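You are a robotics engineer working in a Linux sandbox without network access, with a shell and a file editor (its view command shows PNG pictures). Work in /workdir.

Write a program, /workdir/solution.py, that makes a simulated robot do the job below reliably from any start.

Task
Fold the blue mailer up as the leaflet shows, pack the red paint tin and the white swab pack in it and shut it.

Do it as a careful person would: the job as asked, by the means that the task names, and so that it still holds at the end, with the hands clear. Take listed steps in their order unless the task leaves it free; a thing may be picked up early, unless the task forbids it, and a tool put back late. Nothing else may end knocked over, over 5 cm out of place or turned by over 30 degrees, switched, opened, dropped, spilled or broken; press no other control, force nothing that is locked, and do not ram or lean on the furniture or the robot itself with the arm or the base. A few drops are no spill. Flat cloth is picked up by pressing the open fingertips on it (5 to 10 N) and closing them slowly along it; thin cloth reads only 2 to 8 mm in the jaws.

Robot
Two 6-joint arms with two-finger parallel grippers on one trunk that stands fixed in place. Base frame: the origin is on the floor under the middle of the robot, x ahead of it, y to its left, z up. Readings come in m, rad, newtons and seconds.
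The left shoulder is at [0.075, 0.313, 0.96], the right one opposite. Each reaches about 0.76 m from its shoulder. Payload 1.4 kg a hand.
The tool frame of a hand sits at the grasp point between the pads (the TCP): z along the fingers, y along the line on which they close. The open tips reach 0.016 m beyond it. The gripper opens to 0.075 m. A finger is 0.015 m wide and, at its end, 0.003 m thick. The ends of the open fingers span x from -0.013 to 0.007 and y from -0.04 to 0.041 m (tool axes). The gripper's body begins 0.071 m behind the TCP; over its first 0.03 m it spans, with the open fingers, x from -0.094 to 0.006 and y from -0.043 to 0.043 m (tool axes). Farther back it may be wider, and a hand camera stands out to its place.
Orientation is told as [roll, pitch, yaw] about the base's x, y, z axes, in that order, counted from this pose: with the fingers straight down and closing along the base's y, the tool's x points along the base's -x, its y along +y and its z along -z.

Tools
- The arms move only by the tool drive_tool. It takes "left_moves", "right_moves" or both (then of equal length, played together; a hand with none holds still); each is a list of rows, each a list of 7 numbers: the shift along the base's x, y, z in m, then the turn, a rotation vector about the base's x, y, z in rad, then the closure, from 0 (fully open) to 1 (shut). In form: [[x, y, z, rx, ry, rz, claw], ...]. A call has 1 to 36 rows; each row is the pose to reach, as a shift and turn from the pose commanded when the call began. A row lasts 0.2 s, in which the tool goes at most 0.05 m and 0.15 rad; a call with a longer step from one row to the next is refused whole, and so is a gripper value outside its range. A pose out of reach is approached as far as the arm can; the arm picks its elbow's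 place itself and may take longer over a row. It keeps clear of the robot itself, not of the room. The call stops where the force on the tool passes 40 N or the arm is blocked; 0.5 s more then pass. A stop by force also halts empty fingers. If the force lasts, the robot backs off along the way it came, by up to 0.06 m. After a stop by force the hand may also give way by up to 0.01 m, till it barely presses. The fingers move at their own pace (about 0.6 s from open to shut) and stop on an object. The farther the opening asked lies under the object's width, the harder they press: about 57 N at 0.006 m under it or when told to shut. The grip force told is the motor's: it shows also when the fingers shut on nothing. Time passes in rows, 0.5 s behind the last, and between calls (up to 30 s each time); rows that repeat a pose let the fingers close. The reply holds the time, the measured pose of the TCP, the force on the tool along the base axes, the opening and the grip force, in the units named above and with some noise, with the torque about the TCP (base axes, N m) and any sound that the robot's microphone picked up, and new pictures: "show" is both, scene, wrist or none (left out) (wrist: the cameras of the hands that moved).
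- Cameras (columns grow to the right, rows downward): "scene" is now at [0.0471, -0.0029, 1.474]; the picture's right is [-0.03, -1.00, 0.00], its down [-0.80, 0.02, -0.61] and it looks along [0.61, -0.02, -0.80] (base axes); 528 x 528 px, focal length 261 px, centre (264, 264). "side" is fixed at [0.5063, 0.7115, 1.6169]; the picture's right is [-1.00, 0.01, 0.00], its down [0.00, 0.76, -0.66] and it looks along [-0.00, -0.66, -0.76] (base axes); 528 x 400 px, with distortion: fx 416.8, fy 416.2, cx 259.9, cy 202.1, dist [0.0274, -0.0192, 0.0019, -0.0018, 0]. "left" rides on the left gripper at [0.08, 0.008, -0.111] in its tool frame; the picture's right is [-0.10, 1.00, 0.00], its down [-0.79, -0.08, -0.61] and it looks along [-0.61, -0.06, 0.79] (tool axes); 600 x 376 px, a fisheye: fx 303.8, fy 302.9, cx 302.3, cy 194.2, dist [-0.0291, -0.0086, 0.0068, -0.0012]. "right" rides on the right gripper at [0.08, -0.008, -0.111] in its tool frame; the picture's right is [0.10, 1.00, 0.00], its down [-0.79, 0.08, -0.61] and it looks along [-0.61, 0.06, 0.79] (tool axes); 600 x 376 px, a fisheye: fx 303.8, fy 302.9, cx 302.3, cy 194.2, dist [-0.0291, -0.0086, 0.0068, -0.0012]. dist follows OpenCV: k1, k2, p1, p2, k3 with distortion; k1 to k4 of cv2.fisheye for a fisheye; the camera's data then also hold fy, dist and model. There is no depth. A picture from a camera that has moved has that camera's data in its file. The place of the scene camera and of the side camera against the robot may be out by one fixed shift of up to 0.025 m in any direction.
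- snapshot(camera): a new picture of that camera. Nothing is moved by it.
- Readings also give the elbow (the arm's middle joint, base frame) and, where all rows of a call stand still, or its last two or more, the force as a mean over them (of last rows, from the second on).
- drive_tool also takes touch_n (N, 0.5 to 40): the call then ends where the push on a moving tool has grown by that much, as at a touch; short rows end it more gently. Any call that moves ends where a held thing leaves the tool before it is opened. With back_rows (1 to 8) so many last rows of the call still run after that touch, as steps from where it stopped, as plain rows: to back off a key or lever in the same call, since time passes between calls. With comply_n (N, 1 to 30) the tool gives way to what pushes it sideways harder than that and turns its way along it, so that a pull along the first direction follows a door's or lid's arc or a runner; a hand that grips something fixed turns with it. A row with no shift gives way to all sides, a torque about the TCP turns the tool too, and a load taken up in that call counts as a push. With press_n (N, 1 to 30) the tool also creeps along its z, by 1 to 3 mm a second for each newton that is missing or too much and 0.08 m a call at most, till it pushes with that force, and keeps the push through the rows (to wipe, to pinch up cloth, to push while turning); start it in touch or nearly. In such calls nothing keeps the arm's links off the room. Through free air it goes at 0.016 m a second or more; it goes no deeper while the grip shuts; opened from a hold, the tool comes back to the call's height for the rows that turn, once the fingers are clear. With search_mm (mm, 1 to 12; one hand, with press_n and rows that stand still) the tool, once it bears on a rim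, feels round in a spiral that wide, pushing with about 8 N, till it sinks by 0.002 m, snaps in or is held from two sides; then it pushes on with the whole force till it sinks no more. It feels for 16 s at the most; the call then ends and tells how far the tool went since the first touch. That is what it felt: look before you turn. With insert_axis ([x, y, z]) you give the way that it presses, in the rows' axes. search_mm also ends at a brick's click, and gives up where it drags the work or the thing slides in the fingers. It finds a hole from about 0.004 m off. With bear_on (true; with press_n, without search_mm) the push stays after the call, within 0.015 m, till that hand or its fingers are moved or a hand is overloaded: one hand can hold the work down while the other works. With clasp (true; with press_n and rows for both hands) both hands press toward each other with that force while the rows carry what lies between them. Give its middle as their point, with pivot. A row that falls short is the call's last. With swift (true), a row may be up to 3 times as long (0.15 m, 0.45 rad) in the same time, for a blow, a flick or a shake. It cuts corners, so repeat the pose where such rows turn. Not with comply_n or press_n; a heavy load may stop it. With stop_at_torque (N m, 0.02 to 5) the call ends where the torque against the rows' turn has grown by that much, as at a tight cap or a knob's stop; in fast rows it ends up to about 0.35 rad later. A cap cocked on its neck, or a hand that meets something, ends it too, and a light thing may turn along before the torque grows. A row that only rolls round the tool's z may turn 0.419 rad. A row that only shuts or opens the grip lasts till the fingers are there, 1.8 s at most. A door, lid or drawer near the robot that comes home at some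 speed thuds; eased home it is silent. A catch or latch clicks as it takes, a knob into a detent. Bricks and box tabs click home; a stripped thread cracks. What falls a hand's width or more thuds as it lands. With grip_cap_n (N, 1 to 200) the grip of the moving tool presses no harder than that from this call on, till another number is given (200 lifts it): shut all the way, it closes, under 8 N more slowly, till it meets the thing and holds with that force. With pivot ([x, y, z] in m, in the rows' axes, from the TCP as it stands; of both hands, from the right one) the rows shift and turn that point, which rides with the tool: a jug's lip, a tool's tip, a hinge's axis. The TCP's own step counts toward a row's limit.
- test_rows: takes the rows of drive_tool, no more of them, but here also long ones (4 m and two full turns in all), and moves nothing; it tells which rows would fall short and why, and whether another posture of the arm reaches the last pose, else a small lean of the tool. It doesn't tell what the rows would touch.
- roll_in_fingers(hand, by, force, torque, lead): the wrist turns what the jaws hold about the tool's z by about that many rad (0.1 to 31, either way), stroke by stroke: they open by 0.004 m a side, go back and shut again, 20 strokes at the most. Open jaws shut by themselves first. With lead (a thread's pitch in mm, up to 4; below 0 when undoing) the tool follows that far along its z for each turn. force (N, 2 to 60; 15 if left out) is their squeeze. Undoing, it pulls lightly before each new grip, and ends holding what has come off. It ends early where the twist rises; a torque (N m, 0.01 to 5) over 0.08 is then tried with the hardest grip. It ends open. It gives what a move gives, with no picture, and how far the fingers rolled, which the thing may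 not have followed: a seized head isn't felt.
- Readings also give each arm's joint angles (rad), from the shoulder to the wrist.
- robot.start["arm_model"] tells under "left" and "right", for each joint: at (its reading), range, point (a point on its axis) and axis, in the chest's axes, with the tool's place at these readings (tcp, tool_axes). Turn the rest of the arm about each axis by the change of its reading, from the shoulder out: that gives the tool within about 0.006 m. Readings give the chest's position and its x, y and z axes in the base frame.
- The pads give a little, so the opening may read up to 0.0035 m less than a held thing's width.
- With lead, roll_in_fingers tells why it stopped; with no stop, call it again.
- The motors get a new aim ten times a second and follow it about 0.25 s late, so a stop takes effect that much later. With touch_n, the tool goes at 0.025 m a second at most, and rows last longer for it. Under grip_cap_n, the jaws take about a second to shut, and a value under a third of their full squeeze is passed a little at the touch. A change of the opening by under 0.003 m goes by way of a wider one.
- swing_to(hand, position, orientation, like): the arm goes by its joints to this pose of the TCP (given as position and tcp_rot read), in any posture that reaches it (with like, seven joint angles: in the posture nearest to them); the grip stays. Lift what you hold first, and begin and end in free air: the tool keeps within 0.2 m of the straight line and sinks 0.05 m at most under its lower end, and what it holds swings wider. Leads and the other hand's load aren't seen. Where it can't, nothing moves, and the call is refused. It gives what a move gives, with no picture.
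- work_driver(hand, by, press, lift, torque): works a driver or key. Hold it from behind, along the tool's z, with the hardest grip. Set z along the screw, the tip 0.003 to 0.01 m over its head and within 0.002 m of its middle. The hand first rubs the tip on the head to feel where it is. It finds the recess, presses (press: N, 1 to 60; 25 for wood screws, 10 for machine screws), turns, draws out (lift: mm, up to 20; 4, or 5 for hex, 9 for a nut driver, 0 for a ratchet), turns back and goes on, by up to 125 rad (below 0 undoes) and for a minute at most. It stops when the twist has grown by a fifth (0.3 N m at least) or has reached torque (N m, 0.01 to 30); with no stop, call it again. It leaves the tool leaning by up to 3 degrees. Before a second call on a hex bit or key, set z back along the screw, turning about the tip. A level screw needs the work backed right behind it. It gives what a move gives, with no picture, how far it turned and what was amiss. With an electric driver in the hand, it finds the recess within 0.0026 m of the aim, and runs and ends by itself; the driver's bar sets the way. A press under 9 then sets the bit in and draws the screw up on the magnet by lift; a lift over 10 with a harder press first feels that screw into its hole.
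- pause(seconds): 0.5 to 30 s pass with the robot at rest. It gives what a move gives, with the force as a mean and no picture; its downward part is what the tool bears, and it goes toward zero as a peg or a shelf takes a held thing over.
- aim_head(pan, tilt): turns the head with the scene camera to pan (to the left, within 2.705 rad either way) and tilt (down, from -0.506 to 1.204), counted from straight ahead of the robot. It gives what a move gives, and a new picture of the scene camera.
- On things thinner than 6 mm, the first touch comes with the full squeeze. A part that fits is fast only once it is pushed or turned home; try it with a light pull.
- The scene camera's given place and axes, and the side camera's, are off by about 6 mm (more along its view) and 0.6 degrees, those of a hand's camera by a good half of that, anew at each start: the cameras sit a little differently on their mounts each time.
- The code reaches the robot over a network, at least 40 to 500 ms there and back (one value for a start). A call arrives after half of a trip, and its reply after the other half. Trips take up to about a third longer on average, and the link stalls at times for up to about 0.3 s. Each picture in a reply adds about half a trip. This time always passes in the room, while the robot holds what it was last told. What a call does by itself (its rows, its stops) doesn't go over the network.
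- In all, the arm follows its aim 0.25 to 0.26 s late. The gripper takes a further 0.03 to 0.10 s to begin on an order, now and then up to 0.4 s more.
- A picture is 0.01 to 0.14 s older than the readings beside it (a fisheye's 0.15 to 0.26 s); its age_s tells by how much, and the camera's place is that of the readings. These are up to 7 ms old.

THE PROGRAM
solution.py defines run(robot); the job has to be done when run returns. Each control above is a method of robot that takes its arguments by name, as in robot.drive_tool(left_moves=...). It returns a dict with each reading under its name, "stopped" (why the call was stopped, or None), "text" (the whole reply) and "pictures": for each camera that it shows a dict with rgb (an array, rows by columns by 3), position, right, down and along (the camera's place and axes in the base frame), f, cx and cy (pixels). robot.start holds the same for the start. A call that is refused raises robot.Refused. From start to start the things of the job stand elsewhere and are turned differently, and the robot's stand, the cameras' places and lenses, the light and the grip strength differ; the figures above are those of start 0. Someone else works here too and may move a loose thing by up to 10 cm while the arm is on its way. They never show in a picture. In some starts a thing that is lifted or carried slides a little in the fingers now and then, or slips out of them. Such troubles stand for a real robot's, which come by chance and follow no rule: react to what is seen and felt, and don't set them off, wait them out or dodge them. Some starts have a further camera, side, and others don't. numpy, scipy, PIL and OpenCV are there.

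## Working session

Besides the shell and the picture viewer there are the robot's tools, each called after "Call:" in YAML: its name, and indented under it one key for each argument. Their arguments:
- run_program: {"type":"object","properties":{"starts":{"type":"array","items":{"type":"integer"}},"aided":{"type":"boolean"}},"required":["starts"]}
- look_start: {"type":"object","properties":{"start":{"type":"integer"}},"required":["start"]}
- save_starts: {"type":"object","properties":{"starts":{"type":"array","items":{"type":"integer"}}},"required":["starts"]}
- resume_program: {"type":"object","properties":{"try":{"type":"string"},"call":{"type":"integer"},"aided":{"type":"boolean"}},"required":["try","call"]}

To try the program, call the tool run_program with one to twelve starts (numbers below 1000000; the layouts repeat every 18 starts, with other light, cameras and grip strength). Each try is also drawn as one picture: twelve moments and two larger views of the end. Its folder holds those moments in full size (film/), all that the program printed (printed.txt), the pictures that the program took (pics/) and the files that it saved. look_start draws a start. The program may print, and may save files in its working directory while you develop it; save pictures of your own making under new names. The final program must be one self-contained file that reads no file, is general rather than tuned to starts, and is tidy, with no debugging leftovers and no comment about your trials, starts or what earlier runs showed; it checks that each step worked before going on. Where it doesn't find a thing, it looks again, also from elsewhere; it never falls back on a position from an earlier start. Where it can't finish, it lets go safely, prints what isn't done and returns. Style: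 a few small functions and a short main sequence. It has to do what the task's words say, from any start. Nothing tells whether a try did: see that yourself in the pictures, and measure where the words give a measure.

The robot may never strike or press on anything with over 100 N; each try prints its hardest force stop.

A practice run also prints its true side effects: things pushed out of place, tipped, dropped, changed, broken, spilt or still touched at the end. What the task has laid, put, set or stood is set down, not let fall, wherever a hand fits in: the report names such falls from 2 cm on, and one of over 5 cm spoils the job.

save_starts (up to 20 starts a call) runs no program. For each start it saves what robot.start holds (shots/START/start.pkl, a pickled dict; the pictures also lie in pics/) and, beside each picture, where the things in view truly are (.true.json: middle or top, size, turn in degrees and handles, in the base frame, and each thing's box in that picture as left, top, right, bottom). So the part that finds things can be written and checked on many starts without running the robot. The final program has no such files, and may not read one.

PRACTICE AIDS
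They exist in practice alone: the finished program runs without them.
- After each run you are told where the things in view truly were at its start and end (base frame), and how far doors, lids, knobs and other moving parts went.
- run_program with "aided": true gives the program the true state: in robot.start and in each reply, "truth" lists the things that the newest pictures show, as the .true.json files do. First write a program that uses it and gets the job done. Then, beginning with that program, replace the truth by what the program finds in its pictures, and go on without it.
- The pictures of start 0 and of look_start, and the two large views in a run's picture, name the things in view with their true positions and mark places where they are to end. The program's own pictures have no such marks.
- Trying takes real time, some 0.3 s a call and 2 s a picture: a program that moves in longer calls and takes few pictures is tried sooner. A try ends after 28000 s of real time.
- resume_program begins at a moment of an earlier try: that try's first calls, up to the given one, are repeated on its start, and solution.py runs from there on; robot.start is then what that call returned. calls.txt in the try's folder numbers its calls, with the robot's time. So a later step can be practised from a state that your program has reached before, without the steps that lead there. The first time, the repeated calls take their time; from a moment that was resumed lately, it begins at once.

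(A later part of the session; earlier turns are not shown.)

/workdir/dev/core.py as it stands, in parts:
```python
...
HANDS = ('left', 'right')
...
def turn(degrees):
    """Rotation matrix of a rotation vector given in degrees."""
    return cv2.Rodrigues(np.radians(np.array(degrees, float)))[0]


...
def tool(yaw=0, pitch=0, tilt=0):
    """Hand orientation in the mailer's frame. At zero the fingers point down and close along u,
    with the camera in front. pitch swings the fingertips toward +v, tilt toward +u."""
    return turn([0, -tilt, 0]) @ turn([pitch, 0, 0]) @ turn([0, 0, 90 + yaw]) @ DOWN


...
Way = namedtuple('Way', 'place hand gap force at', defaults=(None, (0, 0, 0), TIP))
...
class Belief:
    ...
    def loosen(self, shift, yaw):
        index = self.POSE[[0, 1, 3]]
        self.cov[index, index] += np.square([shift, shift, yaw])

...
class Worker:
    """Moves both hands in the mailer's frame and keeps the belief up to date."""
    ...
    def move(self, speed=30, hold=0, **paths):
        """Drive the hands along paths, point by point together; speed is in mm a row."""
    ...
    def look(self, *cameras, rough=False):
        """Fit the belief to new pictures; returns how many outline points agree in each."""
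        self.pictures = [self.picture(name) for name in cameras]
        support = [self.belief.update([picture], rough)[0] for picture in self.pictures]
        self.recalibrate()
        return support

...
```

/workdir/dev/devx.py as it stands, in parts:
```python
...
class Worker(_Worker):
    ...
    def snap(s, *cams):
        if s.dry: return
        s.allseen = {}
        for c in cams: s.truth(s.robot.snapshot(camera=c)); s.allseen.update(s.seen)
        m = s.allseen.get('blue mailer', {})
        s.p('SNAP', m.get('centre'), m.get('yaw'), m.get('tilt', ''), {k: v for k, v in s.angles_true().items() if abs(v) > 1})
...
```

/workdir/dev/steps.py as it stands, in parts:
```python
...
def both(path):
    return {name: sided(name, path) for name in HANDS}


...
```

```bash
cd /workdir; cat dev/core.py
```

```text
from collections import namedtuple

import cv2
import numpy as np
from scipy.ndimage import map_coordinates
from scipy.spatial.transform import Rotation

HANDS = ('left', 'right')
SIDE = {'left': -1, 'right': 1}
DOWN = np.diag([-1.0, 1.0, -1.0])
UP = np.array([0.0, 0.0, 1.0])
TIP = (0, 0, 16)
OPEN = 75.0
APEX_X, APEX_Y = 5.0, 2.0


class Trouble(Exception):
    """A step of the job could not be done."""


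# ---------------------------------------------------------------- geometry

def cross(a, b):
    a, b = np.asarray(a, float), np.asarray(b, float)
    return a[..., [1, 2, 0]] * b[..., [2, 0, 1]] - a[..., [2, 0, 1]] * b[..., [1, 2, 0]]


def turn(degrees):
    """Rotation matrix of a rotation vector given in degrees."""
    return cv2.Rodrigues(np.radians(np.array(degrees, float)))[0]


def turn_of(matrix):
    return np.degrees(Rotation.from_matrix(matrix).as_rotvec())


def tool(yaw=0, pitch=0, tilt=0):
    """Hand orientation in the mailer's frame. At zero the fingers point down and close along u,
    with the camera in front. pitch swings the fingertips toward +v, tilt toward +u."""
    return turn([0, -tilt, 0]) @ turn([pitch, 0, 0]) @ turn([0, 0, 90 + yaw]) @ DOWN


# A point of a path: the point `at` of the tool goes to `place` and presses there with `force`.
Way = namedtuple('Way', 'place hand gap force at', defaults=(None, (0, 0, 0), TIP))


# ---------------------------------------------------------------- arms

class Arm:
    """Kinematics of one arm, with a model of its soft, sticky and slightly bent joints."""
    JOINTS = [0, 1, 3, 4, 5, 6]
    STIFFNESS = np.radians([65, 65, 65, 15, 10, 10])        # N m per degree
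    FRICTION = np.array([0.22, 0.68, 0.5, 0.45, 0.5, 0.42])  # degrees of lag
    FLEX = np.array([0.08, 0.09, 0.04, 0.3, 0.2, 0.2])      # degrees per N m, not in the readings

    def __init__(self, name, start):
        model, chest = start['arm_model'][name], np.array(start['chest position']) * 1000
        self.name = name
        self.zero = np.degrees(model['at'])[self.JOINTS]
        self.range = np.degrees(model['range'])[self.JOINTS]
        self.points = np.array(model['point'])[self.JOINTS] * 1000 + chest
        self.axes = np.array(model['axis'])[self.JOINTS]
        self.axes /= np.linalg.norm(self.axes, axis=1)[:, None]
        self.tcp = np.array(model['tcp']) * 1000 + chest
        self.frame = Rotation.from_matrix(np.array(model['tool_axes']).T).as_matrix()
        self.offset = np.zeros(6)
        self.gap = min(OPEN, start[name + '_width'] * 1000)
        self.read(start)
        self.relax()

    def read(self, reply):
        self.reading = np.degrees(reply[self.name + '_joint angles'])[self.JOINTS]
        self.read_pose = (np.array(reply[self.name + '_position']) * 1000,
                          Rotation.from_euler('xyz', reply[self.name + '_tcp_rot']).as_matrix() @ DOWN)
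        self.width = reply[self.name + '_width'] * 1000

    def relax(self):
        """The robot has set its aim to where the hand stands."""
        self.aim, self.goal = self.read_pose, self.reading
        self.slack, self.force, self.at = np.zeros(6), np.zeros(3), np.array(TIP, float)

    def forward(self, q):
        rot, shift, points, axes = np.eye(3), np.zeros(3), [], []
        for axis, point, angle in zip(self.axes, self.points, q - self.zero):
            points.append(rot @ point + shift)
            axes.append(rot @ axis)
            step = turn(axis * angle)
            shift, rot = shift + rot @ (point - step @ point), rot @ step
        return rot @ self.tcp + shift, rot @ self.frame, np.array(points), np.array(axes)

    def inverse(self, place, hand, q):
        """True joint angles for a pose of the TCP, and by how much it is missed."""
        low, high = (self.range + [3, -3]).T + self.offset
        for _ in range(40):
            p, rot, points, axes = self.forward(q)
            miss = np.r_[place - p, 200 * np.radians(turn_of(hand @ rot.T))]
            if np.linalg.norm(miss) < 0.02:
                break
            jac = np.vstack([cross(axes, p - points).T, 200 * axes.T])
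            step = np.degrees(np.linalg.solve(jac.T @ jac + 10 * np.eye(6), jac.T @ miss))
            q = np.clip(q + step * min(1, 20 / np.abs(step).max()), low, high)
        return q, np.linalg.norm(miss)

    def torques(self, q, force, at):
        """Joint torques that the arm's weight brings and that a force at the tool needs."""
        p, rot, points, axes = self.forward(q)
        weight = np.zeros(6)
        for mass, centre, n in ((1.0, points[1:3].mean(0), 2), (1.0, points[2:4].mean(0), 3), (0.35, points[3], 3),
                                (0.35, points[4:].mean(0), 4), (0.8, p + rot @ [-30, 0, -90], 6)):
            weight[:n] -= 9.81 * mass * cross(axes[:n], centre - points[:n])[:, 2]
        return weight / 1000, cross(axes, p + rot @ at - points) @ force / 1000

    def bent(self, q):
        """True joint angles, but for the fixed offsets."""
        weight, push = self.torques(q, self.force, self.at)
        return q + self.FLEX * (weight - push)

    def pose(self, q=None):
        """True pose of the TCP."""
        return self.forward(self.bent(self.reading if q is None else q) + self.offset)[:2]

    def step(self, place, hand, force, at):
        """Next aim that brings the tool's point `at` truly to `place`, pressing with `force`."""
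        q, miss = self.inverse(place - hand @ at, hand, self.bent(self.goal) + self.offset)
        weight, push = self.torques(q, force, at)
        goal = q - self.offset - self.FLEX * (weight - push)
        self.slack = np.clip(self.slack + (goal - self.goal) / 0.15, -1, 1)
        self.goal, self.force, self.at = goal, force, at
        aim = goal + push / self.STIFFNESS + self.FRICTION * self.slack
        return self.forward(np.clip(aim, self.range[:, 0] + 0.5, self.range[:, 1] - 0.5))[:2], miss


# ---------------------------------------------------------------- the mailer

def panels():
    """name: (parent, outward direction, distance of the crease, outline), as the blank lies flat."""
    def both(half):
        return half + [(-u, v) for u, v in half[::-1]]

    table = {
        'base': (None, None, 0, both([(98, -59), (98, 59)])),
        'front': ('base', (0, -1), 59, both([(95, -59), (95, -123), (10.5, -123), (7.5, -115.5), (0.1, -112.5)])),
        'back': ('base', (0, 1), 59, both([(95, 59), (95, 124)])),
        'lid': ('back', (0, 1), 124, both([(87, 124), (87, 239)])),
        'tuck': ('lid', (0, 1), 239, both([(82, 239), (82, 280), (77, 291), (66, 296)]))}
    ear = [(95, 62.5), (145, 62.5), (148, 65.5), (148, 108), (124, 119.5), (95, 120.5)]
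    wing = [(87, 125), (105, 131.5), (118, 143), (130, 158), (142, 177), (142, 215), (87, 231)]
    for hand, s in SIDE.items():
        for name, parent, crease, outline in (
                ('front ear', 'front', 95, [(u, -v) for u, v in ear]),
                ('back ear', 'back', 95, ear),
                ('wing', 'lid', 87, wing),
                ('outer', 'base', 98, [(98, -60), (163.3, -60), (163.3, 60), (98, 60)]),
                ('top', hand + ' outer', 163.3, [(163.3, -56.5), (170, -56.5), (170, 56.5), (163.3, 56.5)]),
                ('inner', hand + ' top', 170, [(170, -56.5), (233, -53.5), (233, 53.5), (170, 56.5)])):
            table[f'{hand} {name}'] = (parent, (s, 0), crease, [(s * u, v) for u, v in outline])
    return table


def outline_points(outline, spacing=5):
    """Points along an outline, the outward normal at each, and which of them are corners."""
    corners = np.array(outline, float)
    sense = np.sign(cv2.contourArea(corners.astype(np.float32), True))
    points, normals, is_corner = [], [], []
    for a, b in zip(corners, np.roll(corners, -1, 0)):
        length = np.linalg.norm(b - a)
        count = max(1, round(length / spacing))
        for k in range(count):
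            points.append([*(a + (b - a) * k / count), 0])
            normals.append([sense * (b - a)[1] / length, -sense * (b - a)[0] / length, 0])
            is_corner.append(k == 0)
    return np.array(points), np.array(normals), np.array(is_corner)


PANELS = panels()
CREASES = [name for name in PANELS if name != 'base']
OUTLINES = [outline_points(panel[3]) for panel in PANELS.values()]
CORNER = np.concatenate([outline[2] for outline in OUTLINES])
CUTS = np.cumsum([len(outline[0]) for outline in OUTLINES])[:-1]


def panel_frames(angles):
    """For each panel, the rotation and shift from the flat blank to the folded mailer."""
    frames = {'base': (np.eye(3), 1.5 * UP)}
    for name in CREASES:
        parent, (du, dv), crease, _ = PANELS[name]
        angle = angles.get(name, 0)
        rot, shift = frames[parent]
        fold, pivot = turn([dv * angle, -du * angle, 0]), crease * np.array([du, dv, 0])
        frames[name] = rot @ fold, shift + rot @ (pivot - fold @ pivot)
    return frames


# ---------------------------------------------------------------- pictures

class Picture:
    """A camera picture, sorted into the mailer's blue, bright background and the rest."""

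    def __init__(self, name, data, arm=None):
        self.name, self.data, self.arm = name, data, arm
        self.place = np.array(data['position']) * 1000
        self.axes = np.array([data['right'], data['down'], data['along']], float)
        rgb = data['rgb'].astype(np.float32)
        self.chroma = np.maximum(rgb[..., 2] - rgb[..., 0], -30)
        tint, light = (rgb[..., 2] - rgb[..., 0]) / (rgb.sum(2) + 30), rgb.sum(2)
        self.clear = np.ones(light.shape, np.uint8)
        self.dark = (tint < 0.06) & (light < 0.55 * np.percentile(light, 85))
        if arm:
            self.joints, self.width = arm.bent(arm.reading), arm.width
            self.read_pose, self.model_pose = arm.read_pose, arm.forward(arm.reading)[:2]
            self.hide_fingers()
        self.blue = ((tint > 0.09) * self.clear).astype(np.float32)
        self.ground = ((tint < 0.01) * (light > 0.4 * np.percentile(light, 80)) * self.clear).astype(np.float32)
        self.vote = (self.blue - self.ground)[::2, ::2]

    def hide_fingers(self):
        place, hand = self.read_pose
        sections = ((16, -9, 3), (-12, -30, 9), (-37, -55, 20), (-55, -94, 28), (-80, -94, 28))
        parts = [[(x, s * (self.width / 2 + y), z) for z, back, thick in sections for x in (6, back)
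                  for y in (0, thick)] for s in (-1, 1)]
        parts.append([(x, y, z) for x in (10, -94) for y in np.linspace(-58, 58, 7) for z in (-66, -105)])
        for part in parts:
            pixels = self.project(np.array(part) @ hand.T + place, self.place, self.axes)
            cv2.fillConvexPoly(self.clear, cv2.convexHull(pixels.astype(np.int32)), 0)
        self.clear = cv2.erode(self.clear, np.ones((21, 21), np.uint8))

    def fingertips(self, errors):
        """Pixels of the two fingertips, given the errors of the camera's mount."""
        place, hand = self.read_pose
        tips = np.array([(APEX_X, s * (self.width / 2 + APEX_Y), 16) for s in (-1, 1)]) @ hand.T + place
        return self.project(tips, self.place + hand @ errors[3:6], self.axes @ turn(hand @ errors[:3]).T)

    def find_fingertips(self):
        """Pixels at which the two dark fingers end."""
        solid = cv2.morphologyEx(self.dark.astype(np.uint8), cv2.MORPH_OPEN, np.ones((3, 3), np.uint8))
        found = []
        for column, row in self.fingertips(np.zeros(6)).astype(int):
            labels = cv2.connectedComponents(solid[row - 35:row + 45, column - 40:column + 40])[1]
            rows, columns = np.nonzero(labels == np.bincount(labels[-1], minlength=2)[1:].argmax() + 1)
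            top = rows <= rows.min() + 2 if len(rows) else []
            found.append((columns[top].mean() + column - 40, rows.min() + row - 35) if len(rows) else (np.nan,) * 2)
        return np.array(found)

    def camera(self, errors):
        """True place and axes of the camera, given the errors of its mount and of its arm's joints."""
        if not self.arm:
            return self.place + errors[3:6], self.axes @ turn(errors[:3]).T
        (p0, r0), (p1, r1) = self.model_pose, self.arm.forward(self.joints + errors[6:12])[:2]
        place, hand = self.read_pose
        swing = r1 @ r0.T
        return (place + p1 - p0 + swing @ (self.place - place + hand @ errors[3:6]),
                self.axes @ (swing @ turn(hand @ errors[:3])).T)

    def project(self, points, place, axes):
        data = self.data
        x, y, z = np.moveaxis((points - place) @ axes.T, -1, 0)
        if data.get('model') == 'fisheye':
            radius = np.hypot(x, y) + 1e-9
            angle = np.arctan2(radius, z)
            scale = angle * np.polyval([*data['dist'][::-1], 1], np.minimum(angle, 1.3) ** 2) / radius
        else:
            scale = 1 / np.maximum(z, 1)
        return np.stack([data['cx'] + data['f'] * x * scale, data['cy'] + data.get('fy', data['f']) * y * scale], -1)

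    def cover(self, pixels, scale=1.0):
        """Mask of the mailer's panels, whose outline points lie at these pixels."""
        mask = np.zeros(np.ceil(np.array(self.blue.shape) * scale).astype(int), np.uint8)
        for outline in np.split(np.clip(pixels * scale * 8, -3e4, 3e4).astype(np.int32), CUTS):
            cv2.fillPoly(mask, [outline], 1, shift=3)
        return mask

    def find_edges(self, pixels, normals, reach):
        """Along each normal, the distance to where blue gives way to background, and whether it does."""
        span = np.arange(-reach.max() - 4, reach.max() + 4, 0.5)
        where = pixels[:, None] + span[:, None] * normals[:, None]
        chroma, blue, ground = (map_coordinates(layer, [where[..., 1], where[..., 0]], order=1)
                                for layer in (self.chroma, self.blue, self.ground))
        fall = (chroma[:, 6:-10] - chroma[:, 10:-6]) * (blue[:, 3:-13] > 0.5)
        fall *= (np.maximum(ground[:, 13:-3], ground[:, 16:]) > 0.5) * (np.abs(span[8:-8]) <= reach[:, None])
        best = (fall / (1 + (span[8:-8] / reach[:, None]) ** 2)).argmax(1)
        return span[8:-8][best], fall.max(1) > 5


class Belief:
    """Kalman estimate of the arms' and cameras' errors, the mailer's pose and its crease angles."""
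    CAMERA = {'left': np.arange(12), 'right': np.arange(12, 24), 'scene': np.arange(24, 30)}
    SHAKE, TRUNK, POSE = np.arange(30, 36), np.arange(36, 42), np.arange(42, 46)
    BLEED = {'left': 46, 'right': 47, 'scene': 48}
    ANGLES = np.arange(49, 49 + len(CREASES))

    def __init__(self):
        hand = [0.3] * 3 + [3, 3, 5] + [2, 1, 1, 3, 2, 2.5]
        scene, trunk = [0.7] * 3 + [14] * 3, [0.5, 0.7, 3, 4, 4, 4]
        spread = hand * 2 + scene + [0] * 6 + trunk + [0, 0, 20, 0] + [0.15, 0.15, 0.3] + [0.05] * len(CREASES)
        self.mean, self.cov = np.zeros(len(spread)), np.diag(np.square(spread))
        self.mean[self.POSE] = 400, 0, 740, -90
        self.mean[list(self.BLEED.values())] = 0.1, 0.1, 1.2
        self.mean[self.TRUNK[1]] = 0.7
        self.random = np.random.default_rng(0)

    def angles(self, x=None):
        return dict(zip(CREASES, (self.mean if x is None else x)[self.ANGLES]))

    def from_room(self, place, axes, x):
        """A pose in the room, in the frame that the arms stand in."""
        swing, chest = turn(x[self.TRUNK[:3]]), 960 * UP
        return swing @ (place - chest) + chest + x[self.TRUNK[3:]], swing @ axes

    def frame(self, x=None):
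        """Origin and axes of the mailer: u to its right, v toward its lid, w up."""
        x = self.mean if x is None else x
        return self.from_room(x[self.POSE[:3]], turn(x[self.POSE[3]] * UP), x)

    def reset(self, index, value, spread):
        self.cov[index, :] = self.cov[:, index] = 0
        self.mean[index], self.cov[index, index] = value, np.square(spread)

    def expect(self, crease, angle, spread):
        self.reset(self.ANGLES[CREASES.index(crease)], angle, spread)

    def loosen(self, shift, yaw):
        index = self.POSE[[0, 1, 3]]
        self.cov[index, index] += np.square([shift, shift, yaw])

    def camera(self, picture, x=None):
        x = self.mean if x is None else x
        errors = x[self.CAMERA[picture.name]]
        if picture.arm:
            return picture.camera(errors + np.r_[np.zeros(6), x[self.SHAKE]])
        place, axes = picture.camera(errors)
        place, axes = self.from_room(place, axes.T, x)
        return place, axes.T

    def pixels(self, picture, x, outward=0):
        """Where the outlines of the panels' visible faces lie in a picture."""
        place, axes = self.camera(picture, x)
        origin, frame = self.frame(x)
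        eye, points = (place - origin) @ frame, []
        for (rot, shift), (flat, normals, _) in zip(panel_frames(self.angles(x)).values(), OUTLINES):
            face = 1.5 * np.clip((eye - shift) @ rot[:, 2] / 1.5, -1, 1)
            points.append((flat + outward * normals + face * UP) @ rot.T + shift)
        return picture.project(np.concatenate(points) @ frame.T + origin, place, axes)

    def overlap(self, picture, x):
        return float(picture.vote[picture.cover(self.pixels(picture, x), 0.5) > 0].sum())

    def search(self, pictures, root, rounds=7, count=70):
        """Rough fit: the state, in units of its spread, at which the panels best cover the blue."""
        centre, width, best = np.zeros(len(root)), 1.0, (-np.inf, None)
        for _ in range(rounds):
            tries = centre + width * self.random.standard_normal((count, len(root)))
            tries[0] = centre
            scores = np.array([sum(self.overlap(p, self.mean + root @ z) for p in pictures) for z in tries])
            order = np.argsort(-scores)
            best = max(best, (scores[order[0]], tries[order[0]]), key=lambda pair: pair[0])
            centre, width = (tries[order[:5]].mean(0) + best[1]) / 2, width * 0.65
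        return best[1]

    def edge_terms(self, picture, x, root, reach):
        """Misfit of the mailer's outline in a picture (pixels) and its derivative by the state."""
        pixels = self.pixels(picture, x)
        along = np.concatenate([np.roll(p, -1, 0) - p for p in np.split(pixels, CUTS)])
        normals = along[:, ::-1] * [1, -1] / (np.linalg.norm(along, axis=1)[:, None] + 1e-9)
        normals *= np.where(((self.pixels(picture, x, 1) - pixels) * normals).sum(1) < 0, -1, 1)[:, None]
        free = 1 - picture.cover(pixels).astype(np.float32)
        use = ~CORNER & (np.linalg.norm(along, axis=1) > 0.5)
        for distance in (2.5, 5):
            use &= map_coordinates(free, (pixels + distance * normals).T[::-1], order=0) > 0
        jac = np.zeros((use.sum(), len(x)))
        if not use.any():
            return np.zeros(0), jac
        for i in np.r_[self.CAMERA[picture.name], self.SHAKE, self.TRUNK, self.POSE, self.ANGLES]:
            moved = self.pixels(picture, x + 0.01 * np.eye(len(x))[i])
            jac[:, i] = ((moved - pixels) * normals)[use].sum(1) / 0.01
        jac[:, self.BLEED[picture.name]] = -1
        jac, pixels = jac @ root, pixels - x[self.BLEED[picture.name]] * normals
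        reach = np.minimum(reach, 3 + 3 * np.linalg.norm(jac, axis=1))
        misfit, found = picture.find_edges(pixels[use], normals[use], reach)
        return misfit[found], jac[found]

    def fit_mount(self, pictures):
        """Place a hand's camera by where it sees that hand's own open fingertips."""
        picture, index = pictures[0], self.CAMERA[pictures[0].name][:6]
        seen = np.nanmedian([p.find_fingertips() for p in pictures], axis=0)
        expected, jac = picture.fingertips(self.mean[index]), np.zeros((4, len(self.mean)))
        for i, change in zip(index, np.eye(6)):
            jac[:, i] = (picture.fingertips(self.mean[index] + 0.1 * change) - expected).ravel() / 0.1
        misfit, spread = (seen - expected).ravel(), jac @ self.cov @ jac.T + 2 * np.eye(4)
        if misfit @ np.linalg.solve(spread, misfit) < 30:
            gain = self.cov @ jac.T @ np.linalg.inv(spread)
            self.mean, self.cov = self.mean + gain @ misfit, self.cov - gain @ jac @ self.cov

    def update(self, pictures, rough=False):
        """Fit the state to pictures. Returns how many outline points of each agree with it."""
        self.reset(self.SHAKE, 0, 0.15)
        values, vectors = np.linalg.eigh(self.cov)
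        root = vectors * np.sqrt(np.maximum(values, 0))
        z = self.search(pictures, root) if rough else np.zeros(len(root))
        for reach in (18, 12, 8, 5, 3, 3):
            terms = [self.edge_terms(picture, self.mean + root @ z, root, reach) for picture in pictures]
            misfit, jac = (np.concatenate(part) for part in zip(*terms))
            step = np.zeros(len(z))
            for _ in range(5):
                weight = 0.3 / (1 + ((misfit - jac @ step) / max(0.8, reach / 5)) ** 2) / max(1, reach / 5) ** 2
                normal = jac.T @ (jac * weight[:, None]) + np.eye(len(z))
                step = np.linalg.solve(normal, jac.T @ (weight * misfit) - z)
            z = z + step
        self.mean, self.cov = self.mean + root @ z, root @ np.linalg.solve(normal, root.T)
        return [int((np.abs(misfit) < 1.5).sum()) for misfit, _ in terms]


# ---------------------------------------------------------------- the robot

class Worker:
    """Moves both hands in the mailer's frame and keeps the belief up to date."""

    def __init__(self, robot):
        self.robot = robot
        self.arms = {name: Arm(name, robot.start) for name in HANDS}
        self.belief = Belief()

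    def tip(self, name, at=TIP):
        """Where a point of a hand truly is, in the mailer's frame."""
        (place, hand), (origin, frame) = self.arms[name].pose(), self.belief.frame()
        return (place + hand @ at - origin) @ frame

    def here(self, name, at=None):
        """The last path point of a hand."""
        arm, (origin, frame) = self.arms[name], self.belief.frame()
        place, hand = arm.pose(arm.goal)
        at = arm.at if at is None else np.array(at, float)
        return Way((place + hand @ at - origin) @ frame, frame.T @ hand, arm.gap, arm.force @ frame, at)

    def leg(self, ends, speed):
        """Aims, row by row, for the hands to go straight to these path points together."""
        origin, frame = self.belief.frame()
        starts = {name: self.here(name, end.at) for name, end in ends.items()}
        swings = {name: turn_of(end.hand @ starts[name].hand.T) for name, end in ends.items()}
        count = int(np.ceil(max(max(np.linalg.norm(end.place - starts[name].place) / speed,
                                    np.linalg.norm(swings[name]) / min(6.5, speed * 0.6),
                                    np.linalg.norm(end.force - starts[name].force) / 4, 0.1)
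                                for name, end in ends.items())))
        rows = []
        for share in np.arange(1, count + 1) / count:
            row = {}
            for name, end in ends.items():
                arm, start = self.arms[name], starts[name]
                place = start.place + share * (end.place - start.place)
                force = start.force + share * (end.force - start.force)
                aim, miss = arm.step(origin + frame @ place, frame @ turn(share * swings[name]) @ start.hand,
                                     frame @ force, start.at)
                self.note_miss(name, miss)
                if end.gap is not None:
                    arm.gap = start.gap + share * (end.gap - start.gap)
                row[name] = (*aim, arm.gap)
            rows.append(row)
        return rows

    def note_miss(self, name, miss):
        pass

    def move(self, speed=30, hold=0, **paths):
        """Drive the hands along paths, point by point together; speed is in mm a row."""
        options = {key: paths.pop(key) for key in list(paths) if key not in HANDS}
        rows = []
        for i in range(max(map(len, paths.values()))):
            rows += self.leg({name: path[i] for name, path in paths.items() if i < len(path)},
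                             speed[min(i, len(speed) - 1)] if np.ndim(speed) else speed)
        last, fine = {name: (*self.arms[name].aim, self.arms[name].gap) for name in paths}, []
        for row in rows + [{}] * hold:
            row = {**last, **row}
            swings = {name: turn_of(row[name][1] @ last[name][1].T) for name in row}
            count = int(1 + max(max(np.linalg.norm(row[name][0] - last[name][0]) / 48,
                                    np.linalg.norm(swings[name]) / 8.4) for name in row))
            for share in np.arange(1, count + 1) / count:
                fine.append({name: (last[name][0] + share * (row[name][0] - last[name][0]),
                                    turn(share * swings[name]) @ last[name][1], row[name][2]) for name in row})
            last = row
        return all(self.send(fine[i:i + 36], options) for i in range(0, len(fine), 36))

    def send(self, rows, options):
        moves = {}
        for name in rows[0]:
            place, hand = self.arms[name].aim
            moves[name + '_moves'] = [[*map(float, (row[name][0] - place) / 1000),
                                       *map(float, np.radians(turn_of(row[name][1] @ hand.T))),
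                                       float(np.clip(1 - row[name][2] / OPEN, 0, 1))] for row in rows]
            self.arms[name].aim = rows[-1][name][:2]
        reply = self.reply = self.robot.drive_tool(**moves, **options)
        short = [name for name in HANDS if reply['stopped'] or f'{name} hand out of reach' in reply['text']]
        for name, arm in self.arms.items():
            arm.read(reply)
            if name in short:
                arm.relax()
        return not short

    def picture(self, name):
        return Picture(name, self.robot.snapshot(camera=name)['pictures'][name], self.arms.get(name))

    def look(self, *cameras, rough=False):
        """Fit the belief to new pictures; returns how many outline points agree in each."""
        self.pictures = [self.picture(name) for name in cameras]
        support = [self.belief.update([picture], rough)[0] for picture in self.pictures]
        self.recalibrate()
        return support

    def recalibrate(self):
        for name, arm in self.arms.items():
            arm.offset = self.belief.mean[Belief.CAMERA[name][6:]]


def find_blank(worker):
    """First guess at the flat blank's pose from the scene camera, then a fit to its outline."""
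    belief, picture = worker.belief, worker.picture('scene')
    count, labels, stats, _ = cv2.connectedComponentsWithStats(picture.blue.astype(np.uint8))
    if count < 2:
        return False
    rows, columns = np.nonzero(labels == 1 + stats[1:, cv2.CC_STAT_AREA].argmax())
    data = picture.data
    rays = np.c_[(columns - data['cx']) / data['f'], (rows - data['cy']) / data['f'], np.ones(len(rows))] @ picture.axes
    depths = (belief.mean[belief.POSE[2]] - picture.place[2]) / np.minimum(rays[:, 2], -0.1)
    middle = np.average(picture.place + depths[:, None] * rays, axis=0, weights=depths ** 3)
    guesses = []
    for yaw in range(-180, 180, 6):
        x = belief.mean.copy()
        x[belief.POSE[[0, 1, 3]]] = *(middle - turn(yaw * UP) @ [0, 55, 0])[:2], yaw
        guesses.append((belief.overlap(picture, x), *x[belief.POSE[[0, 1, 3]]]))
    belief.reset(belief.POSE[[0, 1, 3]], max(guesses)[1:], [30, 30, 6])
    return belief.update([picture], rough=True)[0] > 120
```

```bash
cd /workdir; for f in steps.py devx.py build.py dry.py mon.py e5.py e4.py; do echo "#### $f"; cat dev/$f; done
```

```text
#### steps.py


# ---------------------------------------------------------------- the job

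def mirrored(way):
    """A right-hand path point for the left hand."""
    flip, swap = np.diag([-1.0, 1, 1]), np.diag([1.0, -1, 1])
    return Way(flip @ way.place, flip @ way.hand @ swap, way.gap, flip @ way.force, swap @ way.at)


def sided(name, path):
    return path if name == 'right' else [mirrored(way) for way in path]


def both(path):
    return {name: sided(name, path) for name in HANDS}


def outer_tip(gap):
    """Inner front corner of the right hand's right fingertip."""
    return 5, -gap / 2, 16


def calibrate(worker):
    """Look at the flat blank with both hand cameras from several postures."""
    views = {name: [] for name in HANDS}
    for i, (place, hand) in enumerate((((130, 60, 150), tool(40, 20, -10)), ((120, 40, 90), tool(70, 0, -45)),
                                       ((150, 130, 70), tool(30, 45, 0)), ((130, 90, 70), tool(0, 15, 0)))):
        worker.move(**both([Way(place, hand, OPEN)]), hold=1)
        worker.look(*HANDS, rough=i < 2)
        for picture in worker.pictures:
            views[picture.name].append(picture)
    for pictures in views.values():
        worker.belief.fit_mount(pictures)
    worker.recalibrate()


def arc(crease, radius, angle):
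    """Point at this distance from an upward-folding crease at u = crease, and the way out along the panel."""
    out = np.array([np.cos(np.radians(angle)), 0, np.sin(np.radians(angle))])
    return np.array([crease, 0, 1.5]) + radius * out, out


def sweep(crease, length, v, first, last, hand, depth=12, push=3):
    """Path on which closed fingertips, set under a raised flap, carry it round its crease."""
    path, flush = [], 100 - np.degrees(np.arcsin(-hand[0, 2]))
    for angle in np.linspace(first, last, 2 + int(abs(last - first) / 10)):
        edge, out = arc(crease, length, angle)
        inward = np.array([-out[2], 0, out[0]])
        along = arc(0, 0, max(angle, flush))[1]
        path.append(Way(edge - 1.5 * inward - depth * along + [0, v, 0], hand, 0, push * inward, (5, 3, 16)))
    return path
#### devx.py


# ---------------------------------------------------------------- dev hooks
import pickle
np.set_printoptions(precision=1, suppress=True, linewidth=200)
_Worker = Worker
class Worker(_Worker):
    def __init__(s, robot):
        s.out = open('out.txt', 'w'); s.states = {}; s.pics = []; s.t = robot.start['time']; s.dry = 'DRY' in globals(); s.tr = {}; s.misses = {}
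        if 'STATE' in globals():
            s.robot = robot; d = pickle.loads(STATE); s.arms = {}; s.belief = Belief(); s.belief.mean, s.belief.cov = d['B']
            for h in HANDS: s.arms[h] = Arm.__new__(Arm); s.arms[h].__dict__.update(d[h])
            s.__dict__.update(d.get('extra', {}))
        else: _Worker.__init__(s, robot)
        s.truth(robot.start)
    def p(s, *a): print(*a, file=s.out, flush=True)
    def truth(s, r):
        t = r.get('truth') or []
        s.seen = {x['name']: x for x in (t['things'] if isinstance(t, dict) else t)}; s.tr.update(s.seen)
    def save(s):
        if s.dry: return
        ex = {k: v for k, v in s.__dict__.items() if k in ('memo',)}
        s.states[round(s.t, 1)] = pickle.dumps(dict(B=(s.belief.mean, s.belief.cov), extra=ex, **{h: s.arms[h].__dict__ for h in HANDS}))
        pickle.dump(s.states, open('states.pkl', 'wb'))
    def note_miss(s, name, miss):
        if miss > 1: s.misses[name] = max(s.misses.get(name, 0), miss)
    def send(s, rows, options):
        ok = _Worker.send(s, rows, options); r = s.reply; s.t = r['time']; fr = s.belief.frame()[1]
        for h in rows[0]:
            w = s.here(h); a = s.arms[h]
            s.p(f"t={s.t:.1f}", h[0], 'at', s.tip(h, w.at), 'err', s.tip(h, w.at) - w.place, 'F', -np.array(r[h + '_contact_force']) @ fr, 'w%.1f' % a.width, 'MISS %.0f' % s.misses.pop(h) if h in s.misses else '')
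        extra = [l[:230] for l in r['text'].split('\n') if l and not l.startswith(('left_', 'right_', 'time', 'chest', 'head', 'stops so far', 'left joints', 'right joints', 'stopped in'))]
        if extra or r['stopped']: s.p('   >>', (r['stopped'] or '')[:200], extra)
        s.save(); return ok
    def picture(s, name):
        r = s.robot.snapshot(camera=name); s.truth(r); s.last_pic = p = Picture(name, r['pictures'][name], s.arms.get(name))
        s.pics.append(p); s.allseen.update(s.seen); return p
    allseen = {}
    def angles_true(s):
        d = {n[12:].replace(' wall', '').replace(' lid wing', ' wing').replace(' flap', ''): t['now'] for n, t in s.allseen.items() if 'now' in t}
        return d
    def look(s, *cams, **kw):
        if s.dry: s.pictures = []; return [200] * len(cams)
        s.allseen = {}; s.pics = []; before = (s.belief.mean.copy(), s.belief.cov.copy())
        sup = _Worker.look(s, *cams, **kw); m = s.allseen.get('blue mailer', {}); T = s.angles_true(); A = s.belief.angles()
        s.p('LOOK', cams, sup, s.belief.mean[Belief.POSE], 'true', m.get('centre'), m.get('yaw'), ' '.join(f"{''.join(x[0] for x in k.split()) if ' ' in k else k}={A[k]:.0f}/{T.get(k, '?')}" for k in CREASES if abs(A[k]) > 2 or abs(T.get(k, 0)) > 2))
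        s.n = getattr(s, 'n', 0) + 1
        pickle.dump(dict(before=before, after=s.belief.mean, T=T, m=m, kw=kw, pics=[(p.name, p.data, dict(p.arm.__dict__) if p.arm else None) for p in s.pics]), open(f'look{s.t:06.1f}_{s.n}.pkl', 'wb'))
        s.save(); return sup
    def snap(s, *cams):
        if s.dry: return
        s.allseen = {}
        for c in cams: s.truth(s.robot.snapshot(camera=c)); s.allseen.update(s.seen)
        m = s.allseen.get('blue mailer', {})
        s.p('SNAP', m.get('centre'), m.get('yaw'), m.get('tilt', ''), {k: v for k, v in s.angles_true().items() if abs(v) > 1})
_find_blank = find_blank
def find_blank(w):
    if w.dry:
        m = w.tr['blue mailer']; w.belief.mean[Belief.POSE] = m['centre'][0] * 1000, m['centre'][1] * 1000, 740, m['yaw']; return True
    ok = _find_blank(w); m = w.tr.get('blue mailer', {}); w.p('FIND', ok, w.belief.mean[Belief.POSE], m.get('centre'), m.get('yaw')); return ok

if 'DRY' in globals(): Belief.fit_mount = lambda *a: None
#### build.py
# python3 dev/build.py EXP [RUN TIME]  -> solution.py = core + devx + steps + EXP
import sys,pickle,glob,os
rd=lambda n: open(f'/workdir/dev/{n}.py').read()
src=rd('core')+rd('devx')
if len(sys.argv)>2:
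    d=sorted(glob.glob(f'/workdir/runs/{sys.argv[2]}*'))[0]; st=pickle.load(open(d+'/states.pkl','rb')); t=float(sys.argv[3]); k=min(st,key=lambda x:abs(x-t))
    src+=f'\nSTATE={st[k]!r}\n'
    print(os.path.basename(d),k,[l.strip() for l in open(d+'/calls.txt') if abs(float(l.split()[1])-k)<0.11])
open('/workdir/solution.py','w').write(src+(rd('steps') if os.path.exists('/workdir/dev/steps.py') else '')+'\n'+rd(sys.argv[1]))
#### dry.py
# kinematic dry run: python3 dev/dry.py START [v]
import sys,pickle,json,os,numpy as np
os.makedirs('/tmp/dry',exist_ok=True); os.chdir('/tmp/dry')
G={'DRY':True}; exec(open('/workdir/solution.py').read(),G)
Rot,turn,DOWN=G['Rotation'],G['turn'],G['DOWN']
class R:
    class Refused(Exception): pass
    def __init__(s,n):
        s.start=pickle.load(open(f'/workdir/shots/{n}/start.pkl','rb'))
        s.T=json.load(open(f'/workdir/shots/{n}/pics/000_scene.true.json')); s.start['truth']=s.T; s.t=0
    def rep(s):
        r=dict(time=s.t,text='',stopped=None,truth=s.T)
        for h,a in s.w.arms.items():
            p,Q=a.forward(a.goal)[:2]
            r.update({h+'_position':p/1000,h+'_tcp_rot':Rot.from_matrix(Q@DOWN).as_euler('xyz'),h+'_width':max(a.gap,3)/1000,h+'_contact_force':[0,0,0],h+'_joint angles':np.radians(np.insert(a.goal,2,0))})
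        return r
    def drive_tool(s,**k):
        s.t+=0.2*len(k.get('left_moves',k.get('right_moves')))+0.8
        return s.rep()
    def pause(s,seconds): s.t+=seconds; return s.rep()
W=G['Worker']; init=W.__init__
def i2(s,robot): init(s,robot); robot.w=s
W.__init__=i2
r=R(int(sys.argv[1])); G['run'](r); print('time',round(r.t))
for l in open('out.txt'):
    if 'MISS' in l or 'CLASH' in l or len(sys.argv)>2: print(l.strip())
#### mon.py
#!/usr/bin/env python3
# usage: mon.py RUN cols scale names...   (names: prefix of pics, or 'all', or cam name, or a:b index slice with cam)
import sys,glob,os
from PIL import Image, ImageDraw
run=sys.argv[1]
run=sorted(glob.glob('/workdir/runs/*'))[-1] if run=='last' else glob.glob(f'/workdir/runs/{run}*')[0]
cols=int(sys.argv[2]); sc=float(sys.argv[3]); fs=[]
allf=[f for f in sorted(glob.glob(run+'/pics/*.png')) if not os.path.basename(f).startswith('000')]
for a in sys.argv[4:]:
    if a=='list': print(' '.join(os.path.basename(f)[:-4] for f in allf)); sys.exit()
    if '@' in a:
        cam,sl=a.split('@'); L=[f for f in allf if cam in os.path.basename(f)]; fs+=eval(f'L[{sl}]') if ':' in sl else [L[int(i)] for i in sl.split(',')]
    else: fs+=[f for f in allf if a=='all' or a in os.path.basename(f)]
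ims=[]
for f in fs:
    im=Image.open(f).convert('RGB'); n=os.path.basename(f)[:-4]
    if 'left' in n or 'right' in n: im=im.rotate(180).crop((60,0,540,376))
    elif 'scene' in n: im=im.crop((124,130,404,350)).resize((480,376),Image.LANCZOS)
    else: im=im.crop((120,90,440,340)).resize((480,376),Image.LANCZOS)
    im=im.resize((int(480*sc),int(376*sc)),Image.LANCZOS); ImageDraw.Draw(im).text((3,3),n,fill=(255,0,0)); ims.append(im)
w,h=ims[0].size; W=Image.new('RGB',(w*min(cols,len(ims)),h*((len(ims)+cols-1)//cols)))
for i,im in enumerate(ims): W.paste(im,(w*(i%cols),h*(i//cols)))
W.save('/workdir/pics/a.png')
#### e5.py
def run(robot):
    w=Worker(robot); B=w.belief; B.loosen(6,1.5); B.expect('left back ear',30,15); B.expect('right back ear',30,15); w.look('left','right',rough=True)
    T=tool(0,14,-25); A=B.angles(); P={}
    for h in HANDS:
        s=sweep(95,53,88,A[h+' back ear'],100,T,10); P[h]=sided(h,[Way((160,88,30),T,0),s[0]._replace(place=s[0].place+[8,0,0],force=(0,0,0))]+s)
    w.move(speed=(30,10,8),**P); w.snap('left','right'); prev=100
    for a in (100,130,160):
        if a>100: w.move(speed=10,**both(sweep(95,53,88,prev-55,a,T,10))); w.snap('left','right')
        w.move(speed=10,**both(sweep(95,53,88,a,a-60,T,10,0))); w.snap('left','right'); prev=a
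    w.move(**both([Way((150,88,90),T,0)])); w.snap('left','right'); robot.pause(seconds=20); w.snap('left','right')
#### e4.py
def run(robot):
    b=Bot(robot); rng=np.random.default_rng(int(abs(b.t[0])*1e4)); q={h:b.q(h) for h in HANDS}
    def pick(h):
        sg=1 if h=='right' else -1
        while True:
            tip=np.array([sg*rng.uniform(110,220),rng.uniform(-30,140),rng.uniform(50,150)])
            T=tool(sg*rng.uniform(-20,100),rng.uniform(0,55),90+sg*rng.uniform(-30,100))
            p,R=b.pose(h,tip,T); K=b.K[h]; qq,e=K.ik(p,R,q[h]); w=K.fk(qq)[2]
            ok=e<1e-4 and K.margin(qq).min()>0.15 and w[3:,0].min()>0.23 and p[0]>0.3 and (p+R@[.09,0,-.12])[0]>0.2
            ok=ok and min((p+R@[x,0,z])[2] for x,z in((.1,-.12),(-.095,-.055)))>0.79
            c=b.cmd[h]; qq2=q[h]
            for f in np.linspace(0,1,8):
                if not ok: break
                qq2,e=K.ik(c[0]+(p-c[0])*f,rv(f*logR(R@c[1].T))@c[1],qq2); ok=e<1e-4 and K.margin(qq2).min()>0.05
            if ok: q[h]=qq2; return [(tip,T,rng.choice([0,0.5,1]))]
    for i in range(22): b.go(hold=2,kw=dict(show='wrist'),left=pick('left'),right=pick('right'))
    b.done()
```

View /workdir/start0/pics/000_scene.png

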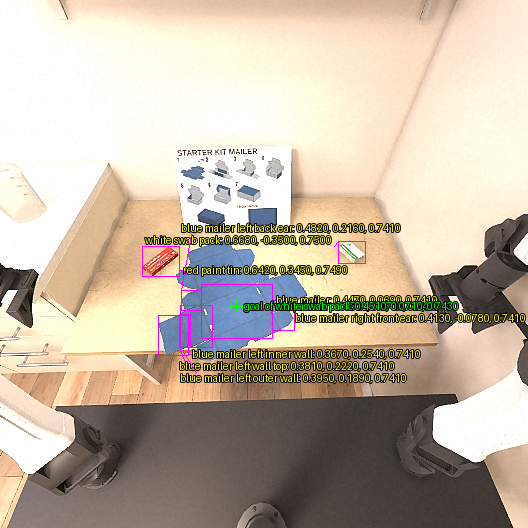

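View /workdir/start0/pics/000_side.png

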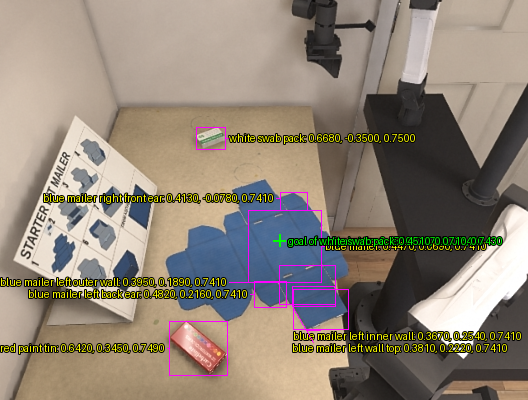

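```bash
cd /workdir
cat > dev/e6.py <<'E'
def run(robot):
    w=Worker(robot); B=w.belief; w.snap('scene')
    T=tool(0,14,-15)
    P=both([Way((130,20,30),T,0),Way((130,20,3),T,0),Way((130,20,3),T,0,(0,0,-5))])
    w.move(speed=(30,10),**P); w.snap('left','right')
    R=turn([0,0,-14]); Q={}
    for h in HANDS:
        a=P[h][-1]; p=R@a.place+[0,-15,0]; d=(p-a.place)/np.linalg.norm(p-a.place)
        Q[h]=[a._replace(force=a.force+2.5*d),a._replace(place=p,hand=R@a.hand,force=a.force+2.5*d),a._replace(place=p,hand=R@a.hand,force=(0,0,0)),a._replace(place=p+[0,0,60],hand=R@a.hand,force=(0,0,0))]
    w.move(speed=8,**{h:Q[h][:2] for h in HANDS},hold=1); w.snap('left','right')
    w.move(speed=20,**{h:Q[h][2:] for h in HANDS}); B.loosen(20,12); w.look('scene','left','right',rough=True)
E
python3 dev/build.py e6 019 17.6
```

```text
019_start10 17.6 ['8 17.6 s drive_tool']
```

Call:
resume_program:
  try: "019_start10"
  call: 10
  aided: true

```text
start 10: the program ran to its end; ended at 34 s after 11 calls; force stops 0; side effects: none; picture: runs/022_start10/film.png
truly, at the start (base frame, m): blue mailer middle [0.344, -0.004, 0.741], turned -76.0 degrees; red paint tin middle [0.382, 0.308, 0.749], turned 156.0 degrees; blue mailer inside top [0.348, -0.003, 0.743], turned -76.0 degrees; white swab pack middle [0.27, -0.332, 0.75], turned -10.0 degrees; blue mailer right wall top middle [0.385, -0.166, 0.741], turned to 0.0 degrees (shut 90.0, open 0.0); blue mailer right inner wall middle [0.394, -0.2, 0.741], turned to 0.0 degrees (shut 90.0, open 0.0); blue mailer right outer wall middle [0.376, -0.131, 0.741], turned to -0.0 degrees (shut 90.0, open 0.0); blue mailer right front ear middle [0.287, -0.144, 0.741], turned to -0.0 degrees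 (shut 90.0, open 0.0); blue mailer right back ear middle [0.461, -0.1, 0.741], turned to 0.0 degrees (shut 90.0, open 0.0); blue mailer left front ear middle [0.227, 0.091, 0.741], turned to -0.0 degrees (shut 90.0, open 0.0); blue mailer left outer wall middle [0.312, 0.123, 0.741], turned to -0.0 degrees (shut 90.0, open 0.0); blue mailer left wall top middle [0.303, 0.157, 0.741], turned to 0.0 degrees (shut 90.0, open 0.0); blue mailer front wall middle [0.256, -0.027, 0.741], turned to 0.0 degrees (shut 90.0, open 0.0); blue mailer left inner wall middle [0.294, 0.192, 0.741], turned to 0.0 degrees (shut 90.0, open 0.0); blue mailer left back ear middle [0.402, 0.135, 0.741], turned to 0.0 degrees (shut 90.0, open 0.0); blue mailer back wall middle [0.433, 0.018, 0.741], turned to -0.0 degrees (shut 90.0, open 0.0)
truly, at the end (base frame, m): blue mailer middle [0.338, -0.008, 0.742], turned -81.0 degrees; red paint tin middle [0.382, 0.308, 0.749], turned 156.0 degrees; blue mailer inside top [0.342, -0.008, 0.743], turned -81.0 degrees; white swab pack middle [0.27, -0.332, 0.75], turned -10.0 degrees; blue mailer right outer wall middle [0.358, -0.138, 0.742], turned to 0.0 degrees (shut 90.0, open 0.0); blue mailer left outer wall middle [0.318, 0.121, 0.742], turned to -0.0 degrees (shut 90.0, open 0.0); blue mailer right wall top middle [0.364, -0.173, 0.742], turned to 0.2 degrees (shut 90.0, open 0.0); blue mailer left wall top middle [0.313, 0.156, 0.742], turned to 0.4 degrees (shut 90.0, open 0.0); blue mailer left back ear middle [0.409, 0.125, 0.742], turned to 0.0 degrees (shut 90.0, open 0.0); blue mailer right inner wall middle [0.369, -0.208, 0.742], turned to -0.0 degrees (shut 90.0, open 0.0); blue mailer left inner wall middle [0.307, 0.191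, 0.742], turned to -0.0 degrees (shut 90.0, open 0.0); blue mailer right front ear middle [0.268, -0.142, 0.742], turned to 0.0 degrees (shut 90.0, open 0.0); blue mailer right back ear middle [0.446, -0.114, 0.742], turned to 0.0 degrees (shut 90.0, open 0.0); blue mailer left front ear middle [0.231, 0.098, 0.742], turned to 0.0 degrees (shut 90.0, open 0.0); blue mailer back wall middle [0.429, 0.006, 0.742], turned to 0.0 degrees (shut 90.0, open 0.0); blue mailer front wall middle [0.248, -0.022, 0.742], turned to 0.0 degrees (shut 90.0, open 0.0)
truly, parts that move: blue mailer right wall top turns from 90 (shut) to 0 (open) degrees: 0 at the start, 0 to 0.2 on the way, 0.2 at the end; blue mailer right inner wall turns from 90 (shut) to 0 (open) degrees: 0 at the start, 0 to 0 on the way, -0 at the end; blue mailer right outer wall turns from 90 (shut) to 0 (open) degrees: -0 at the start, -0 to -0 on the way, 0 at the end; blue mailer right front ear turns from 90 (shut) to 0 (open) degrees: -0 at the start, -0 to -0 on the way, 0 at the end; blue mailer right back ear turns from 90 (shut) to 0 (open) degrees: 0 at the start, 0 to 0 on the way, 0 at the end; blue mailer left front ear turns from 90 (shut) to 0 (open) degrees: -0 at the start, -0 to -0 on the way, 0 at the end; blue mailer left outer wall turns from 90 (shut) to 0 (open) degrees: -0 at the start, -0 to -0 on the way, -0 at the end; blue mailer left wall top turns from 90 (shut) to 0 (open) degrees: 0 at the start, 0 to 0.4 on the way, 0.4 at the end
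```

```bash
cd /workdir; cat $(ls -d runs/* | tail -1)/out.txt; ls $(ls -d runs/* | tail -1) $(ls -d runs/* | tail -1)/film
```

```text
SNAP [0.344, -0.004, 0.741] -76.0 0 {}
t=23.5 l at [-131.1   17.9    5.7] err [-1.1 -2.1  2.7] F [  0.2   0.5 -13.4] w0.0 
t=23.5 r at [130.3  18.8   5.9] err [ 0.3 -1.2  2.9] F [  0.1   1.  -10.7] w0.0 
SNAP [0.344, -0.004, 0.741] -76.0 0 {}
t=27.6 l at [-126.3   25.1    5.3] err [ -5.  -10.7   2.3] F [  5.4   6.2 -12.6] w0.0 
t=27.6 r at [133.5  -8.8   6.6] err [ 2.6 18.2  3.6] F [-1.1 -4.8 -5.1] w0.0 
SNAP [0.338, -0.008, 0.741] -81.0 0 {}
t=31.3 l at [-120.9   33.2   63.2] err [ 0.5 -2.6  0.2] F [-0.4  0.5  2.7] w0.0 
t=31.3 r at [132.9 -25.8  63.1] err [ 1.9  0.9 -0. ] F [-0.2  2.2  1.6] w0.0 
LOOK ('scene', 'left', 'right') [204, 157, 157] [347.4  -7.9 739.4 -80.9] true [0.338, -0.008, 0.742] -81.0 
runs/022_start10:
calls.txt
film
film.png
look0031.3_1.pkl
out.txt
pics
printed.txt
solution.py
states.pkl

runs/022_start10/film:
00_18s.png
01_18s.png
02_20s.png
03_20s.png
04_25s.png
05_25s.png
06_31s.png
07_31s.png
08_32s.png
09_32s.png
10_34s.png
11_34s.png
```

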